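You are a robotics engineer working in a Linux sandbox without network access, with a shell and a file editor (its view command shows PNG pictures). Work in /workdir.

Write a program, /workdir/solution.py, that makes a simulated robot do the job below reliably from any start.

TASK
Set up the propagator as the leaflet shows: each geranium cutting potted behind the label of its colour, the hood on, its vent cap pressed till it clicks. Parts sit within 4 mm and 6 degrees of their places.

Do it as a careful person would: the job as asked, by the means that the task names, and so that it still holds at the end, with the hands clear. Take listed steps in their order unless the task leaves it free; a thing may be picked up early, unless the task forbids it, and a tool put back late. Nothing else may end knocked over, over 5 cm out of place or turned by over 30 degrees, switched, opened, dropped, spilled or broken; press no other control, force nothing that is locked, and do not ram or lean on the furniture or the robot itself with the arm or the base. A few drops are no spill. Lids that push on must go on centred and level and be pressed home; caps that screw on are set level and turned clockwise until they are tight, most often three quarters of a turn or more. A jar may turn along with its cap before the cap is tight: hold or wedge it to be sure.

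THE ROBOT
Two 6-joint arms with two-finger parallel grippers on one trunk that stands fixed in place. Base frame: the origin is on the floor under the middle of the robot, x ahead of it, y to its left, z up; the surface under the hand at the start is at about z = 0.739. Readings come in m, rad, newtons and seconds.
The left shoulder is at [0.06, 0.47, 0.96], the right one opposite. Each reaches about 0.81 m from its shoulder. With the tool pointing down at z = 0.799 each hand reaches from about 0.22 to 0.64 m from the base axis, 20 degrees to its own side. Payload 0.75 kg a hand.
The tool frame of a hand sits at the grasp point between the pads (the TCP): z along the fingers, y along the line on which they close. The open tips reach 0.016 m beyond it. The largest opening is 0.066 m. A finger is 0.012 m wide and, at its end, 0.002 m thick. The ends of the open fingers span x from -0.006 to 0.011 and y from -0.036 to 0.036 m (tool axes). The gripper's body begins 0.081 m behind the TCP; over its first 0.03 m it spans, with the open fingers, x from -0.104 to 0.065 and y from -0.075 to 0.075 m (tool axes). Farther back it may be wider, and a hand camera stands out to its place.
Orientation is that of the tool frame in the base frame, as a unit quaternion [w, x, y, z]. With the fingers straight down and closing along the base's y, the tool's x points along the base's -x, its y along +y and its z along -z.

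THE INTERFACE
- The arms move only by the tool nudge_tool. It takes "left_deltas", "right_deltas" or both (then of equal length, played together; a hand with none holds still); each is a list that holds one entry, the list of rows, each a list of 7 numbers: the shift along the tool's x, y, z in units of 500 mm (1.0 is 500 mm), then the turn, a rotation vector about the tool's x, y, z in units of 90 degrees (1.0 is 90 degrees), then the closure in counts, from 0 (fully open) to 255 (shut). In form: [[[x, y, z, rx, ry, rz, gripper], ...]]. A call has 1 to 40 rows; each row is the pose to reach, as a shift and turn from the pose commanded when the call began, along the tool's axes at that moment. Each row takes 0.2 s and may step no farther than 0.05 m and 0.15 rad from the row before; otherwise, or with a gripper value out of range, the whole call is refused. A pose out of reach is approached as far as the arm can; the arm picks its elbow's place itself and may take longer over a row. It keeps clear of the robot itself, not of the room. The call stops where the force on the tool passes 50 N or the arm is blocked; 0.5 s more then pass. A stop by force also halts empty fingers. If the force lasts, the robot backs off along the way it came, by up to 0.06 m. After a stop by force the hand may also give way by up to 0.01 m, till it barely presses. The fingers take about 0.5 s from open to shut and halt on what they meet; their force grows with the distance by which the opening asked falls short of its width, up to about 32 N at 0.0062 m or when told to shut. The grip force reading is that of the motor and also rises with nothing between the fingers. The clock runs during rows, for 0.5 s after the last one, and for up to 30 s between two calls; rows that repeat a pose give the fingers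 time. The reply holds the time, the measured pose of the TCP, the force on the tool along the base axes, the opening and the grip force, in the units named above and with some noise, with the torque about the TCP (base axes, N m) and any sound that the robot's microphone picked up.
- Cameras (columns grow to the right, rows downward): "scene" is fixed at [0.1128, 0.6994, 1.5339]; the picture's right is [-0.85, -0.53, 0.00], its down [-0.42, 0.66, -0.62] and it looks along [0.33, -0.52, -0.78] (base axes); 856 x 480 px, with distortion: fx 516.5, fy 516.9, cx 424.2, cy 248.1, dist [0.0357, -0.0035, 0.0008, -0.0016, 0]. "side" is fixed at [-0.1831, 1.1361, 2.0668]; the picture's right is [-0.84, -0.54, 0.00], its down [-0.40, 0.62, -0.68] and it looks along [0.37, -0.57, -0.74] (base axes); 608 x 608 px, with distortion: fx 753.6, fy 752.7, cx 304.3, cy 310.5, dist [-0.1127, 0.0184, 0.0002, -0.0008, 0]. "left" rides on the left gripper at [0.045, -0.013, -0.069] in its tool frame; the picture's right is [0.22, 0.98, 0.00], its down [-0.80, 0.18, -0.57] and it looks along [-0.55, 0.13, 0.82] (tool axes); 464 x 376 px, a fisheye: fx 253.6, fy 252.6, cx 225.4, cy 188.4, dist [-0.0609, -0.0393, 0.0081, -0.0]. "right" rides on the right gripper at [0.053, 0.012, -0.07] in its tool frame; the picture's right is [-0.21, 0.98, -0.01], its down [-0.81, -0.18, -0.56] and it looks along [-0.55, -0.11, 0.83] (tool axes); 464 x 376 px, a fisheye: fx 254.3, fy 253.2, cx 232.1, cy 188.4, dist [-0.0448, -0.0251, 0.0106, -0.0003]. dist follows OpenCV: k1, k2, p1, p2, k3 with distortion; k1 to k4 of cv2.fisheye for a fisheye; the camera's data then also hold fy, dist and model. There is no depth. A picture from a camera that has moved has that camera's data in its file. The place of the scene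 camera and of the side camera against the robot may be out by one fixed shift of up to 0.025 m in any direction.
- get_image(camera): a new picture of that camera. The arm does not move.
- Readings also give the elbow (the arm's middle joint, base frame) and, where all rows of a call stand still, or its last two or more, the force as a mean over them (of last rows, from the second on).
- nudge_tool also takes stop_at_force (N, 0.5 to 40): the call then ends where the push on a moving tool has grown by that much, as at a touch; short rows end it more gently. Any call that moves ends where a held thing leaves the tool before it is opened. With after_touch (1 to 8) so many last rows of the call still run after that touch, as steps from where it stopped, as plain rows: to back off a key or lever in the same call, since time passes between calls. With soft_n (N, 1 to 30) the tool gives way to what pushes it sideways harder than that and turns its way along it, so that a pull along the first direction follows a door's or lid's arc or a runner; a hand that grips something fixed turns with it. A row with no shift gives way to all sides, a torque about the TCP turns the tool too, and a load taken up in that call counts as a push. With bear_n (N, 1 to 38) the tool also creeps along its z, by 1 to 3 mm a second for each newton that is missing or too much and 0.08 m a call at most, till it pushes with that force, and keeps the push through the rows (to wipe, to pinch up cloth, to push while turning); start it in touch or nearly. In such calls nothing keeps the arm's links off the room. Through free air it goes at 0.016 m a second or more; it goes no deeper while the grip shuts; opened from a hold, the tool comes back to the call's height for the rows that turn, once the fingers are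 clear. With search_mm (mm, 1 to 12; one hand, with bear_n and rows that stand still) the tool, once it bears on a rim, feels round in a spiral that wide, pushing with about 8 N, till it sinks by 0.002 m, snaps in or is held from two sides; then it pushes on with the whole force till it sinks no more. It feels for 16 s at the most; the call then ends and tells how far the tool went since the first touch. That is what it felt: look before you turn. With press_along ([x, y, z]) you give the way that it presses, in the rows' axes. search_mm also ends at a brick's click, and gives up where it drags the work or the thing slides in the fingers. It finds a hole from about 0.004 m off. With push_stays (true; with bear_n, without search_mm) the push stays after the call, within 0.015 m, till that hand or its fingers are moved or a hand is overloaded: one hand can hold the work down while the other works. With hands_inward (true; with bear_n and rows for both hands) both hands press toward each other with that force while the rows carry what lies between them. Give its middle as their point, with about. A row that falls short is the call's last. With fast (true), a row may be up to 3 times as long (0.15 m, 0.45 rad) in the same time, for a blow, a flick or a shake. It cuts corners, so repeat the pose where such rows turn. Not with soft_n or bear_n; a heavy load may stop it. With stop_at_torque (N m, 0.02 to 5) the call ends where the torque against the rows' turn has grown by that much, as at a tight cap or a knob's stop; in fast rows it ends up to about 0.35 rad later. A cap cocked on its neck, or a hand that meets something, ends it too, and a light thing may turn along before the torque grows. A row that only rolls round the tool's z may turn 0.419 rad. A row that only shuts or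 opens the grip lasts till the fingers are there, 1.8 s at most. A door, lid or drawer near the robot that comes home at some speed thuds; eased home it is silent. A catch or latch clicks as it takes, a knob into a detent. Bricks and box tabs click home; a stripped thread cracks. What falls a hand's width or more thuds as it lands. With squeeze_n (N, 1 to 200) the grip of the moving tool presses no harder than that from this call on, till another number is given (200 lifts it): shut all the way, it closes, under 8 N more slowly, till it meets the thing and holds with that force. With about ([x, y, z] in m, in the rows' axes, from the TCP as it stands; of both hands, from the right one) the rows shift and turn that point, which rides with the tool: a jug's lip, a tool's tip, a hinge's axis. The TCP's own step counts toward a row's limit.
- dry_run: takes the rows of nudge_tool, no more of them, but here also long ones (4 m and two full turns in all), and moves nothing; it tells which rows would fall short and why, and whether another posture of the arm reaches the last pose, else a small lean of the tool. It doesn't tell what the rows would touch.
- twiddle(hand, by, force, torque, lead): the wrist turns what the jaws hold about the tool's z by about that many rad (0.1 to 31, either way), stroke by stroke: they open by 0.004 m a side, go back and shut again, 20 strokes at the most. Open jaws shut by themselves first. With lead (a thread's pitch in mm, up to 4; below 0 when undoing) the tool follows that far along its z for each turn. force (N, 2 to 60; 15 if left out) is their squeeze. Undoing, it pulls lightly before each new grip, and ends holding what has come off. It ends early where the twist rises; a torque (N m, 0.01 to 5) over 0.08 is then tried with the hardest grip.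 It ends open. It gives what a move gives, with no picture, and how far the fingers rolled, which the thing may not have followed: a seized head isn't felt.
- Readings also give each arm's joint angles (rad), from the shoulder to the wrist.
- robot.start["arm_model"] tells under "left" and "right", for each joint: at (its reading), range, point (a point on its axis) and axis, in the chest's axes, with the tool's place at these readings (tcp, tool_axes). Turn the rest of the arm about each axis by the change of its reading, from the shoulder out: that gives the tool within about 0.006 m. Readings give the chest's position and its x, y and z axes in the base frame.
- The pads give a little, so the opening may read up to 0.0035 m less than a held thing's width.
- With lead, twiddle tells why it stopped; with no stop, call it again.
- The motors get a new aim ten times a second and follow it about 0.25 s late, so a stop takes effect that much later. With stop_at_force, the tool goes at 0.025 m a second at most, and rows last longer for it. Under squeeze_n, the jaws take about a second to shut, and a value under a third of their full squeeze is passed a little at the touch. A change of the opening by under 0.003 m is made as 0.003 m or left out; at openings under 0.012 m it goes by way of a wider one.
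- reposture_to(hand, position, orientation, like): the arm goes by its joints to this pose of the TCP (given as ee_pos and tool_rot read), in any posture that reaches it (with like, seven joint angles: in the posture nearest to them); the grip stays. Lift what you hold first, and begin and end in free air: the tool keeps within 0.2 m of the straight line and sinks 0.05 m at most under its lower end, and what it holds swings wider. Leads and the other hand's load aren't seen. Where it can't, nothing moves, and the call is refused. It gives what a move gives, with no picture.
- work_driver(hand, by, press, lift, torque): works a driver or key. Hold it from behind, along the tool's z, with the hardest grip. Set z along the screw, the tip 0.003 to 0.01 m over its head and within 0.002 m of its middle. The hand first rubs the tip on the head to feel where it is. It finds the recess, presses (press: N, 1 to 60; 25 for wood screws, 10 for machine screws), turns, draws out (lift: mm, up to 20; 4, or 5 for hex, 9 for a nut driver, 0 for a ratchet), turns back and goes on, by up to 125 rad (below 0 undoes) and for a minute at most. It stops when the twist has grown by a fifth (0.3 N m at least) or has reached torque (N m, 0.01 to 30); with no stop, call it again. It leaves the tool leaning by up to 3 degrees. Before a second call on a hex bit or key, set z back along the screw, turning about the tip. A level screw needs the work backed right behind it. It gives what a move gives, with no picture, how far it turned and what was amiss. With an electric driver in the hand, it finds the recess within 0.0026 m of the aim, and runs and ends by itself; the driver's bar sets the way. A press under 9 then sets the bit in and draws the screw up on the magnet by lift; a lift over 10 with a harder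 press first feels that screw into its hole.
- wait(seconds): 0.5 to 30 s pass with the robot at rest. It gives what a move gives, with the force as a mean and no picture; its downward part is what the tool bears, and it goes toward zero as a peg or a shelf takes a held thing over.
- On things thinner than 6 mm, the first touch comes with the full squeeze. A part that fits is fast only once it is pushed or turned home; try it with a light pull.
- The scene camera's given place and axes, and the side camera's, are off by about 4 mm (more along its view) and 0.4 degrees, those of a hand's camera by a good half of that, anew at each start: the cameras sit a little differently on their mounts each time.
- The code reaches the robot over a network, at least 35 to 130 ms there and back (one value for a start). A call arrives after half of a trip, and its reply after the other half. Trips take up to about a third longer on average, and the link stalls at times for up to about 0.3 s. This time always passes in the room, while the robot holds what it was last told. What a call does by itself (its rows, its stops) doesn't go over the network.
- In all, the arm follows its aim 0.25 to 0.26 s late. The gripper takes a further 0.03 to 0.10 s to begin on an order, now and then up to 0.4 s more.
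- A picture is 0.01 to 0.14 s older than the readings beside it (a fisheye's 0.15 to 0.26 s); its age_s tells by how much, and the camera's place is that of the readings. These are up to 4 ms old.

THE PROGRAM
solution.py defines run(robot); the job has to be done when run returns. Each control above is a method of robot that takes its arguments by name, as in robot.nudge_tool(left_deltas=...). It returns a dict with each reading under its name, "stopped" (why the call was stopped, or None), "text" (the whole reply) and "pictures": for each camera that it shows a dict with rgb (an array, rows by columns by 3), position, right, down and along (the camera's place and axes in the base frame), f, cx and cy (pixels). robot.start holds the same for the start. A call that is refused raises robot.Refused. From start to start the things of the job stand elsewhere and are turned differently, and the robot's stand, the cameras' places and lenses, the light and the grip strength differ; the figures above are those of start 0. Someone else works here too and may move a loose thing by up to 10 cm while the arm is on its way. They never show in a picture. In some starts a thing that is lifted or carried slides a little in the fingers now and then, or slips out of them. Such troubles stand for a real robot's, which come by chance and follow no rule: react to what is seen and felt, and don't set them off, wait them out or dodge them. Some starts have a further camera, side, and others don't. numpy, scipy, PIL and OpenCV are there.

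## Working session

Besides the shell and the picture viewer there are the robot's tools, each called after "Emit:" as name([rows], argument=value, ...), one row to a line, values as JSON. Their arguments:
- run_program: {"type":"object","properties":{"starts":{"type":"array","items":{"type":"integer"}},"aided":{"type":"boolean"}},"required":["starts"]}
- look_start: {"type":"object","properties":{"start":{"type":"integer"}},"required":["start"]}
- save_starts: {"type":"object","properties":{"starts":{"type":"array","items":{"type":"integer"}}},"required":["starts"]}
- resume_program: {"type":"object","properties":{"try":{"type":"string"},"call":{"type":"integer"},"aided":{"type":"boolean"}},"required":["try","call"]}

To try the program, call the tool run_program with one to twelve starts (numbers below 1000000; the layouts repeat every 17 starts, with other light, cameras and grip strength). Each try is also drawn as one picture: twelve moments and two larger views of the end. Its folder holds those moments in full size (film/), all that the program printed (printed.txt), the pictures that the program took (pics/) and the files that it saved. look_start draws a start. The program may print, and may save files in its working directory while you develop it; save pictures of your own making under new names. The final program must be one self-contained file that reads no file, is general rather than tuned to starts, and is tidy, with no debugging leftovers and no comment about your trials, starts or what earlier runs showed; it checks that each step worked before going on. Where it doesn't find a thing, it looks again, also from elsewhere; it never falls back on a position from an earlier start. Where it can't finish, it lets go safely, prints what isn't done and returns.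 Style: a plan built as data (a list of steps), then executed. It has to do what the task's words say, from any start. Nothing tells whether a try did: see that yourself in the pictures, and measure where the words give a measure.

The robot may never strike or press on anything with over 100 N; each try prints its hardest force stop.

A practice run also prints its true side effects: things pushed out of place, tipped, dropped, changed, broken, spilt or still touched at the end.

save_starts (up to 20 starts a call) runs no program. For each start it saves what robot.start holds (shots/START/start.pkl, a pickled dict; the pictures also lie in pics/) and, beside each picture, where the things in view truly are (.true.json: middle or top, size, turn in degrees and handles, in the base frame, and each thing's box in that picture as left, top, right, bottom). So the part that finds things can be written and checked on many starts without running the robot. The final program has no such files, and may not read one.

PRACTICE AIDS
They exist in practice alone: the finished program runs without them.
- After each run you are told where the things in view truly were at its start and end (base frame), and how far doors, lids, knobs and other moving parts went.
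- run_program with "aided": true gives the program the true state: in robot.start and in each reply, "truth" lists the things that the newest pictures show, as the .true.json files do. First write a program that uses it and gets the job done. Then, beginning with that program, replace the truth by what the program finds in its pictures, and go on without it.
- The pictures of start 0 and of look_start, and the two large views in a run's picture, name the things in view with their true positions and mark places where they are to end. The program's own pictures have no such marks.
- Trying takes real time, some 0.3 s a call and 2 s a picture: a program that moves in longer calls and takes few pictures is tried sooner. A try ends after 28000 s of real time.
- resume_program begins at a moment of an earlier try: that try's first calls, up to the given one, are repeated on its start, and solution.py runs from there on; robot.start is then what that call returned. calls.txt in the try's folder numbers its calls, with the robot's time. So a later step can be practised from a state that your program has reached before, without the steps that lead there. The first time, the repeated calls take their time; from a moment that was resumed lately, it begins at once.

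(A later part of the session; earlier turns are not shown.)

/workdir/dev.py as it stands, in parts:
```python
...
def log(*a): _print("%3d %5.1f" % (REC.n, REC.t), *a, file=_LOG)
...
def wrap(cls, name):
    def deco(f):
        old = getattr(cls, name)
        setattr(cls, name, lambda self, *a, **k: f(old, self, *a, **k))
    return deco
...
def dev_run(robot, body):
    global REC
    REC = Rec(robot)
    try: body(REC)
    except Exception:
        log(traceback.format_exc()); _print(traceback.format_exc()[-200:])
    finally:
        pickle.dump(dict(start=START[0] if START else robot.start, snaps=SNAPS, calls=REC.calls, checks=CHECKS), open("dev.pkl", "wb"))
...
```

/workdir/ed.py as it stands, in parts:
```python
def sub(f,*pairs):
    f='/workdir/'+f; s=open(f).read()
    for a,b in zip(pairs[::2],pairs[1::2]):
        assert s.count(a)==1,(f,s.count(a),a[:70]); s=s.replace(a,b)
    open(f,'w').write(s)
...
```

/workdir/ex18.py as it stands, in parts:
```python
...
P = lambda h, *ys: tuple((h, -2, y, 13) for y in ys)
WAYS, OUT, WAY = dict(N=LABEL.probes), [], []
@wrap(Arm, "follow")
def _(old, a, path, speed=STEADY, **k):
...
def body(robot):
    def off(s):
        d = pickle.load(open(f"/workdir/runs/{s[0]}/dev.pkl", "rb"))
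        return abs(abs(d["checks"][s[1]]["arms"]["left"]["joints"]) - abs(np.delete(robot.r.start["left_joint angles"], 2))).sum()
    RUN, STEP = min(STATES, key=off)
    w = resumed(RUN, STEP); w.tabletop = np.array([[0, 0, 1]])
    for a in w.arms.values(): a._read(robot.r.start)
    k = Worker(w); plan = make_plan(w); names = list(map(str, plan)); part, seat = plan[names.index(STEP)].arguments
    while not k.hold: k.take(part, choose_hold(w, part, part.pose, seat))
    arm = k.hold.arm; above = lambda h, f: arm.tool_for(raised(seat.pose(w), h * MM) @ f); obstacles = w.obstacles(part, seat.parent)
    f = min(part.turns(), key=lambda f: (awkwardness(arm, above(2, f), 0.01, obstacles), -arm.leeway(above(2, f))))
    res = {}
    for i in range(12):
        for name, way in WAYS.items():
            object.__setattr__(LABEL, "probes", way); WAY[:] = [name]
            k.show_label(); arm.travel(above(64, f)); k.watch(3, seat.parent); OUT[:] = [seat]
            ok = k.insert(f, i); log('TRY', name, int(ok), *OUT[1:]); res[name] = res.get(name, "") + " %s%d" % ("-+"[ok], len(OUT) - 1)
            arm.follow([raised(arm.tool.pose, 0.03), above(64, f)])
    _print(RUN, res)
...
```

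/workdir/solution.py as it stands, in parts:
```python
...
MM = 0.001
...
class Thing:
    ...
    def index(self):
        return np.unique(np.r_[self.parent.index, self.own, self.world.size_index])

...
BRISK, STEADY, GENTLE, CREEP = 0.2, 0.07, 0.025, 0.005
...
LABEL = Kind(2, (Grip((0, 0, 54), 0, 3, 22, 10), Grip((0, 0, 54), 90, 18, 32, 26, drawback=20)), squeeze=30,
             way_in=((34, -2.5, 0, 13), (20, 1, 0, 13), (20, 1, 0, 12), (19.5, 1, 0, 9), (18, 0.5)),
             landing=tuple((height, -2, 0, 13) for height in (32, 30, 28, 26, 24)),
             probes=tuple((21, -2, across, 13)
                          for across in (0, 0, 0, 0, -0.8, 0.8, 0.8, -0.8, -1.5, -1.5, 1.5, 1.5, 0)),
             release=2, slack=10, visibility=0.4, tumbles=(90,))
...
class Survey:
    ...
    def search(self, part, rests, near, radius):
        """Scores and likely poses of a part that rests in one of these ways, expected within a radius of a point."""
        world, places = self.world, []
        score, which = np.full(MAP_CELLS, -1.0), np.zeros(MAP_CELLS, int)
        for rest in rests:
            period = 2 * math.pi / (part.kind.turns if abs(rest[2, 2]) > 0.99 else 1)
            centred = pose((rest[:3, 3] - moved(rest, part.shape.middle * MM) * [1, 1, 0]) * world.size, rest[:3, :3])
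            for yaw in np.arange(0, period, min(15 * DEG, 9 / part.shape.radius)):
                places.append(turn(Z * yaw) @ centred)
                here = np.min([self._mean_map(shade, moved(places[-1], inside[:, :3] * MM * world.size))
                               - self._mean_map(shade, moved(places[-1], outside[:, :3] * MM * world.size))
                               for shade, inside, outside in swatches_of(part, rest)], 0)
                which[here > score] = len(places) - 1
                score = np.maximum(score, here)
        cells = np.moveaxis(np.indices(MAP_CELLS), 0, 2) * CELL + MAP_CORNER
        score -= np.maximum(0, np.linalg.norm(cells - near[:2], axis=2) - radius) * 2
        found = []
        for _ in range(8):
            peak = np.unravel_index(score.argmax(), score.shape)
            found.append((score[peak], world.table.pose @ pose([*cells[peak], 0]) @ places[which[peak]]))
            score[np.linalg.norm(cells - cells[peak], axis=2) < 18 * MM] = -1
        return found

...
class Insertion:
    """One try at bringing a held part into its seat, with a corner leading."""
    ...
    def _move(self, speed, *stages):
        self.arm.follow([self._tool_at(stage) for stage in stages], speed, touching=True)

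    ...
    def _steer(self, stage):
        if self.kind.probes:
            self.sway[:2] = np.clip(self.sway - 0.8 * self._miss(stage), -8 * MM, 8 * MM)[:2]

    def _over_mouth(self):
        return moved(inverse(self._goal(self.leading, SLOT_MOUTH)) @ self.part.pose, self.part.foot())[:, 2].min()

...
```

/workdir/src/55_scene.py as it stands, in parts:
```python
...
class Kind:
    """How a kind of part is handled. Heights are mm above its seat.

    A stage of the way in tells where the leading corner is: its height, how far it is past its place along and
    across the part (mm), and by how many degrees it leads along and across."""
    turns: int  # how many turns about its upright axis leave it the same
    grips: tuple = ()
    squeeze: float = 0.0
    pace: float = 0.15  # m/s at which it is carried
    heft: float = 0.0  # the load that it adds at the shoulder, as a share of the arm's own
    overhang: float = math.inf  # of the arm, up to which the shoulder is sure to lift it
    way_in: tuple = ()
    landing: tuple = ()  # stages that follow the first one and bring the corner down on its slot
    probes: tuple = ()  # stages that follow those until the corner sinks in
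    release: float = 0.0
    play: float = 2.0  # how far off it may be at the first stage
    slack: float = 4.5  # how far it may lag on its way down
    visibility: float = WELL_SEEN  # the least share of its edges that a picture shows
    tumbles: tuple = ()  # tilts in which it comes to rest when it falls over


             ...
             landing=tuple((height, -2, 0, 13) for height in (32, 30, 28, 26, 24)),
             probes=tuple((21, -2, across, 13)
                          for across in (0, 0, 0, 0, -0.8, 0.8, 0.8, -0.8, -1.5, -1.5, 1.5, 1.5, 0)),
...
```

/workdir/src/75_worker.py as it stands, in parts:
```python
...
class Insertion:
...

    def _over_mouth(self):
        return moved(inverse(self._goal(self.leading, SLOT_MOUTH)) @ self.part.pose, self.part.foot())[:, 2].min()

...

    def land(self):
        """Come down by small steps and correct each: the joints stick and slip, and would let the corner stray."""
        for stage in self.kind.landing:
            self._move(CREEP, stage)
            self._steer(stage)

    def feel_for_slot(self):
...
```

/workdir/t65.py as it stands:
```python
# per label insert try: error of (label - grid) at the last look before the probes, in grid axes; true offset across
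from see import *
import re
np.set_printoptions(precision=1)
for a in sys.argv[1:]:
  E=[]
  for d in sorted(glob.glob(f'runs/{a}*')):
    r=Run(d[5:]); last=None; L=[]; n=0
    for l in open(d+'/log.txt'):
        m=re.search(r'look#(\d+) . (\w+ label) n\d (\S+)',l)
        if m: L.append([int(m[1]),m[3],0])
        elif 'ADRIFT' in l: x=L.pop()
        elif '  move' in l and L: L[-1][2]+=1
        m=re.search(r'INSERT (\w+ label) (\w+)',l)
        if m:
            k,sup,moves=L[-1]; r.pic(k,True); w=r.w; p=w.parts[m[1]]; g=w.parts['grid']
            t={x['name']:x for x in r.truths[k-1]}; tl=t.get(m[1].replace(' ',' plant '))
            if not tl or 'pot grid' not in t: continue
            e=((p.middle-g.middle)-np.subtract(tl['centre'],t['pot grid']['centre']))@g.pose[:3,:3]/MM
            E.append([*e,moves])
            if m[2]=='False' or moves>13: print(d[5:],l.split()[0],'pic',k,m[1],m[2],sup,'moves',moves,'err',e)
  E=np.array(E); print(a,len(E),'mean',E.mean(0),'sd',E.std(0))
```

Emit:
resume_program(try="073_start210", call=252, aided=true)

```text
start 210: the program ran to its end; ended at 1338 s after 411 calls; force stops 0; side effects: cut label0 is still touched; picture: runs/078_start210/film.png
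truly, at the start (base frame, m): propagator base middle [0.47, 0.285, 0.759], turned -75.0 degrees; pot grid middle [0.337, 0.275, 0.74], turned 102.0 degrees; clay pot middle [0.337, 0.467, 0.762], turned -82.0 degrees; red geranium cutting middle [0.473, 0.032, 0.786], turned -52.0 degrees; red plant label middle [0.551, 0.568, 0.772], turned 81.0 degrees; clay pot middle [0.302, 0.648, 0.762], turned -80.0 degrees; white geranium cutting middle [0.367, 0.056, 0.786], turned -60.0 degrees; white plant label middle [0.495, 0.483, 0.772], turned -113.0 degrees; clay pot middle [0.423, 0.485, 0.762], turned -82.0 degrees; pink geranium cutting middle [0.378, -0.063, 0.786], turned -99.0 degrees; pink plant label middle [0.535, 0.524, 0.772], turned -98.0 degrees; clay pot middle [0.409, 0.609, 0.762], turned -103.0 degrees; purple geranium cutting middle [0.43, -0.025, 0.786], turned 119.0 degrees; purple plant label middle [0.55, 0.623, 0.772], turned -106.0 degrees; clear hood middle [0.651, 0.223, 0.793], turned -75.0 degrees; vent cap middle [0.566, 0.036, 0.745], turned -113.0 degrees
truly, at the end (base frame, m): propagator base middle [0.467, 0.282, 0.759], turned -75.0 degrees; pot grid middle [0.466, 0.282, 0.768], turned -75.0 degrees; clay pot middle [0.452, 0.382, 0.77], turned -113.0 degrees; red geranium cutting middle [0.454, 0.386, 0.798], turned 146.0 degrees; red plant label middle [0.403, 0.37, 0.834], turned -74.0 degrees; clay pot middle [0.47, 0.318, 0.77], turned -139.0 degrees; white geranium cutting middle [0.469, 0.319, 0.798], turned -71.0 degrees; white plant label middle [0.495, 0.483, 0.772], turned -113.0 degrees; clay pot middle [0.487, 0.253, 0.77], turned -84.0 degrees; pink geranium cutting middle [0.486, 0.253, 0.798], turned -6.0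 degrees; pink plant label middle [0.535, 0.524, 0.772], turned -98.0 degrees; clay pot middle [0.506, 0.188, 0.77], turned -150.0 degrees; purple geranium cutting middle [0.507, 0.185, 0.798], turned -150.0 degrees; purple plant label middle [0.55, 0.623, 0.772], turned -106.0 degrees; clear hood middle [0.651, 0.223, 0.793], turned -75.0 degrees; vent cap middle [0.566, 0.036, 0.745], turned -113.0 degrees
073_start210 {'N': ' +13 -23 -23 -15 +13 -23 -23 +25 +13 -23 -23 -23'}
```

```bash
cd /workdir; grep -h -E "TRY|SWIVEL" runs/078_*/log.txt | sed 's/  */ /g;s/^ //;s/err.*tilt/t/' | cut -d' ' -f5- | paste - - | cut -c1-330; python t65.py 078
```

```text
label [-0.8 0.7 -0.5] t 67/66	1 -2,-0.3,6 -2,-0.0,4 -1,0.1,3 -3,-0.1,-0 -2,-0.2,-2 -2,-1.0,-4 -1,0.4,-7 -1,-0.3,-9 -0,0.8,-8 1,1.1,-8 2,0.1,-10 2,-0.8,-17 0,0.5,-25
label [-0.4 0.5 0.4] t 67/67	0 -2,1.4,6 -2,0.9,4 -1,0.0,2 -3,0.2,-1 -3,0.8,-1 -3,1.4,-1 -3,2.3,-1 -2,0.9,-2 -2,0.8,-2 -1,0.5,-2 -2,-0.3,-2 -1,-0.2,-2 -1,-0.3,-2 -1,0.2,-2 -2,0.2,-2 -2,-0.6,-2 -2,-0.5,-2 -2,-0.5,-2 -2,0.7,-2 -1,1.8,-0 2,1.4,-2 2,0.9,-1 1,1.9,2
label [-0.1 -2.6 -2.7] t 67/67	0 -4,0.6,6 -2,-0.4,4 -2,-1.3,1 -2,-0.9,1 -2,1.5,1 -2,1.9,0 -3,3.1,1 -2,1.5,0 -2,1.3,0 -2,1.2,1 -2,0.6,1 -2,0.6,1 -2,-0.1,1 -2,-0.7,1 -2,-0.6,-0 -2,0.3,-0 -1,1.3,-0 -2,0.3,-0 -2,-0.6,-0 -2,-0.3,-1 3,0.0,-3 3,-0.6,-2 2,1.2,1
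label [-0.5 -0.9 -2.3] t 68/68	0 -2,-0.4,6 -2,0.1,4 -2,0.4,2 -1,1.5,2 -2,0.8,1 -1,1.2,1 -1,1.8,1 -1,1.2,1 -2,-0.2,1 -4,-2.3,-2 -4,-1.7,-4 2,-0.8,-6 3,-0.6,-6 4,0.3,-3 6,3.2,-4
label [ 0.7 0.2 10.1] t 65/64	1 -2,0.3,6 -3,-1.2,3 -2,-0.9,2 -1,0.4,-0 -1,0.7,-2 -2,-1.2,-5 -1,-1.8,-7 -1,-0.3,-7 1,1.0,-8 1,0.2,-10 2,-0.1,-9 -0,0.1,-18 -0,0.7,-25
label [-0.1 -0.5 -0.4] t 65/64	0 -2,1.1,7 -2,0.9,5 -3,0.7,3 -1,-0.4,0 -2,-0.6,-2 -3,0.8,-3 -2,2.2,-3 -2,1.2,-3 -2,0.5,-3 -2,0.1,-3 -2,-0.4,-3 -2,0.1,-3 -2,-0.0,-4 -2,-2.1,-4 -2,-0.7,-4 -2,0.3,-4 -2,2.1,-4 -2,0.8,-4 -2,0.1,-4 -0,0.5,-2 2,1.4,-3 2,2.2,-2 1,1.4,1
label [ 0.2 -0.8 -1.2] t 65/65	0 -1,1.2,7 -2,-0.4,3 -2,-0.0,2 -3,0.0,0 -3,-0.5,-3 -3,1.7,-3 -3,1.5,-3 -2,1.1,-3 -2,1.0,-3 -2,0.9,-3 -1,-0.2,-3 -1,1.0,-3 -1,0.1,-3 -2,-1.4,-3 -2,-0.0,-3 -2,-0.3,-4 -2,0.9,-4 -2,0.3,-3 -2,-0.0,-3 -0,0.1,-2 1,0.3,-2 2,2.1,-1 2,1.3,1
label [ 0.3 -1.4 -1.9] t 66/66	1 -3,-1.1,6 -2,-0.8,3 -2,-1.5,1 -1,1.1,-1 -1,2.2,-2 -1,1.1,-3 -1,0.9,-3 -2,-0.5,-3 -2,0.0,-4 -2,-0.2,-4 -2,0.2,-4 -2,-0.1,-4 -2,-0.2,-4 -2,-0.1,-4 -2,0.0,-3 -3,-0.9,-4 -2,-1.2,-4 -2,-0.4,-4 -2,-0.1,-4 0,0.1,-4 2,0.8,-6 2,1.1,-6 -0,-0.9,-12 -1,0.1,-18 1,0.4,-25
label [ 1.2 -0.1 6.3] t 64/64	1 -3,-0.9,6 -3,-1.1,3 -1,1.0,2 -2,0.8,-0 -2,1.2,-1 -2,-0.6,-3 -1,-0.2,-6 -1,-0.8,-7 0,1.2,-7 0,1.6,-8 2,-1.8,-13 0,0.2,-17 0,-0.3,-25
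label [ 0.2 -0.8 0. ] t 64/64	0 -2,0.2,6 -2,1.9,5 -2,0.9,3 -2,-0.5,0 -3,-2.2,-2 -2,-0.2,-3 -3,2.3,-3 -2,1.8,-3 -3,1.2,-3 -1,0.1,-4 -2,0.1,-4 -1,-0.1,-4 -2,-0.2,-4 -2,-0.1,-4 -2,-0.1,-4 -2,-0.0,-4 -2,-1.6,-4 -2,-0.3,-4 -2,-0.1,-4 -1,1.2,-2 2,2.5,-3 2,2.6,-3 1,2.1,1
label [ 0.1 -1. -3.7] t 65/66	0 -4,1.7,6 -1,0.5,4 -1,-0.1,2 -2,-0.5,1 -2,-1.3,-2 -2,-0.1,-2 -3,2.4,-3 -3,0.8,-3 -3,1.2,-3 -1,0.7,-4 -1,0.6,-4 -2,0.7,-3 -1,0.5,-3 -2,-0.7,-3 -2,-0.4,-4 -2,0.4,-4 -3,1.2,-4 -3,-0.6,-4 -2,-0.7,-4 0,0.7,-2 2,0.9,-2 3,1.2,-2 2,1.7,1
label [ 0.4 -0.8 -1.3] t 66/66	0 -2,-0.2,6 -3,-0.9,3 -2,-0.3,2 -2,-0.5,-1 -1,1.0,-1 -1,2.0,-1 0,1.3,-2 -1,0.2,-3 -1,-0.3,-3 -1,-0.2,-3 -2,-0.9,-2 -2,-0.5,-3 -1,-0.3,-3 -3,-0.3,-3 -2,-0.0,-3 -2,0.6,-3 -2,0.7,-3 -2,0.3,-3 -2,0.3,-3 1,-0.1,-3 3,-0.3,-5 3,0.1,-4 5,2.3,-0
078_start210 75 pic 12 red label False 0.56 moves 22 err [-0.3  0.3  2.7]
078_start210 111 pic 15 red label False 0.54 moves 22 err [-0.9 -0.4  5.7]
078_start210 138 pic 18 red label False 0.57 moves 14 err [-0.2 -0.5  1.6]
078_start210 201 pic 26 red label False 0.57 moves 22 err [-0.8 -0.   0.7]
078_start210 237 pic 29 red label False 0.53 moves 22 err [-0.  -0.4  1.5]
078_start210 276 pic 32 red label True 0.61 moves 24 err [0.1 0.1 1.4]
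078_start210 339 pic 42 red label False 0.55 moves 22 err [-0.2  0.6  1.4]
078_start210 374 pic 45 red label False 0.55 moves 22 err [-1.1 -0.1  1.6]
078_start210 410 pic 48 red label False 0.59 moves 22 err [ 0.4 -0.3  3.7]
078 12 mean [-0.3 -0.2  2.1 19. ] sd [0.5 0.4 1.4 4.7]
```

```bash
cd /workdir && python - <<'E'
s=open('ex18.py').read()
a=s.index('WAYS, OUT, WAY'); b=s.index('@wrap(Arm, "follow")')
s=s[:a]+'''WAYS, OUT, WAY = dict(N=LABEL.probes, E=LABEL.probes), [], []
@wrap(Insertion, "land")
def _(old, s):
    old(s)
    if WAY[0] == "E" and s._over_mouth() < -1.5 * MM:
        for height in (24, 22.5, 21):
            stage = (height, 1, 0, 13); s._move(CREEP, stage); s._steer(stage)
Insertion.lower = lambda s, look: bool(s._over_mouth() < -5 * MM)
'''+s[b:]
s=s.replace('range(12)','range(8)')
open('ex18.py','w').write(s)
E
cat src/*.py dev.py ex18.py > solution.py
```

```text
(no output)
```

Emit:
resume_program(try="073_start210", call=252, aided=true)

```text
start 210: the program ran to its end; ended at 1523 s after 480 calls; force stops 0; side effects: cut label0 is still touched; picture: runs/079_start210/film.png
truly, at the start (base frame, m): propagator base middle [0.47, 0.285, 0.759], turned -75.0 degrees; pot grid middle [0.337, 0.275, 0.74], turned 102.0 degrees; clay pot middle [0.337, 0.467, 0.762], turned -82.0 degrees; red geranium cutting middle [0.473, 0.032, 0.786], turned -52.0 degrees; red plant label middle [0.551, 0.568, 0.772], turned 81.0 degrees; clay pot middle [0.302, 0.648, 0.762], turned -80.0 degrees; white geranium cutting middle [0.367, 0.056, 0.786], turned -60.0 degrees; white plant label middle [0.495, 0.483, 0.772], turned -113.0 degrees; clay pot middle [0.423, 0.485, 0.762], turned -82.0 degrees; pink geranium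 cutting middle [0.378, -0.063, 0.786], turned -99.0 degrees; pink plant label middle [0.535, 0.524, 0.772], turned -98.0 degrees; clay pot middle [0.409, 0.609, 0.762], turned -103.0 degrees; purple geranium cutting middle [0.43, -0.025, 0.786], turned 119.0 degrees; purple plant label middle [0.55, 0.623, 0.772], turned -106.0 degrees; clear hood middle [0.651, 0.223, 0.793], turned -75.0 degrees; vent cap middle [0.566, 0.036, 0.745], turned -113.0 degrees
truly, at the end (base frame, m): propagator base middle [0.45, 0.297, 0.759], turned -73.0 degrees; pot grid middle [0.449, 0.296, 0.768], turned -73.0 degrees; clay pot middle [0.432, 0.396, 0.77], turned -113.0 degrees; red geranium cutting middle [0.434, 0.4, 0.798], turned 147.0 degrees; red plant label middle [0.382, 0.383, 0.835], turned -74.0 degrees; clay pot middle [0.452, 0.332, 0.77], turned -139.0 degrees; white geranium cutting middle [0.451, 0.333, 0.798], turned -71.0 degrees; white plant label middle [0.495, 0.483, 0.772], turned -113.0 degrees; clay pot middle [0.471, 0.268, 0.77], turned -83.0 degrees; pink geranium cutting middle [0.47, 0.268, 0.798], turned -5.0 degrees; pink plant label middle [0.535, 0.524, 0.772], turned -98.0 degrees; clay pot middle [0.491, 0.203, 0.77], turned -148.0 degrees; purple geranium cutting middle [0.493, 0.201, 0.798], turned -148.0 degrees; purple plant label middle [0.55, 0.623, 0.772], turned -106.0 degrees; clear hood middle [0.651, 0.223, 0.793], turned -75.0 degrees; vent cap middle [0.566, 0.036, 0.745], turned -113.0 degrees
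073_start210 {'N': ' +23 +11 +15 +11 -23 -23 +17 +16', 'E': ' +14 +14 +14 +14 +14 -24 -24 +14'}
```

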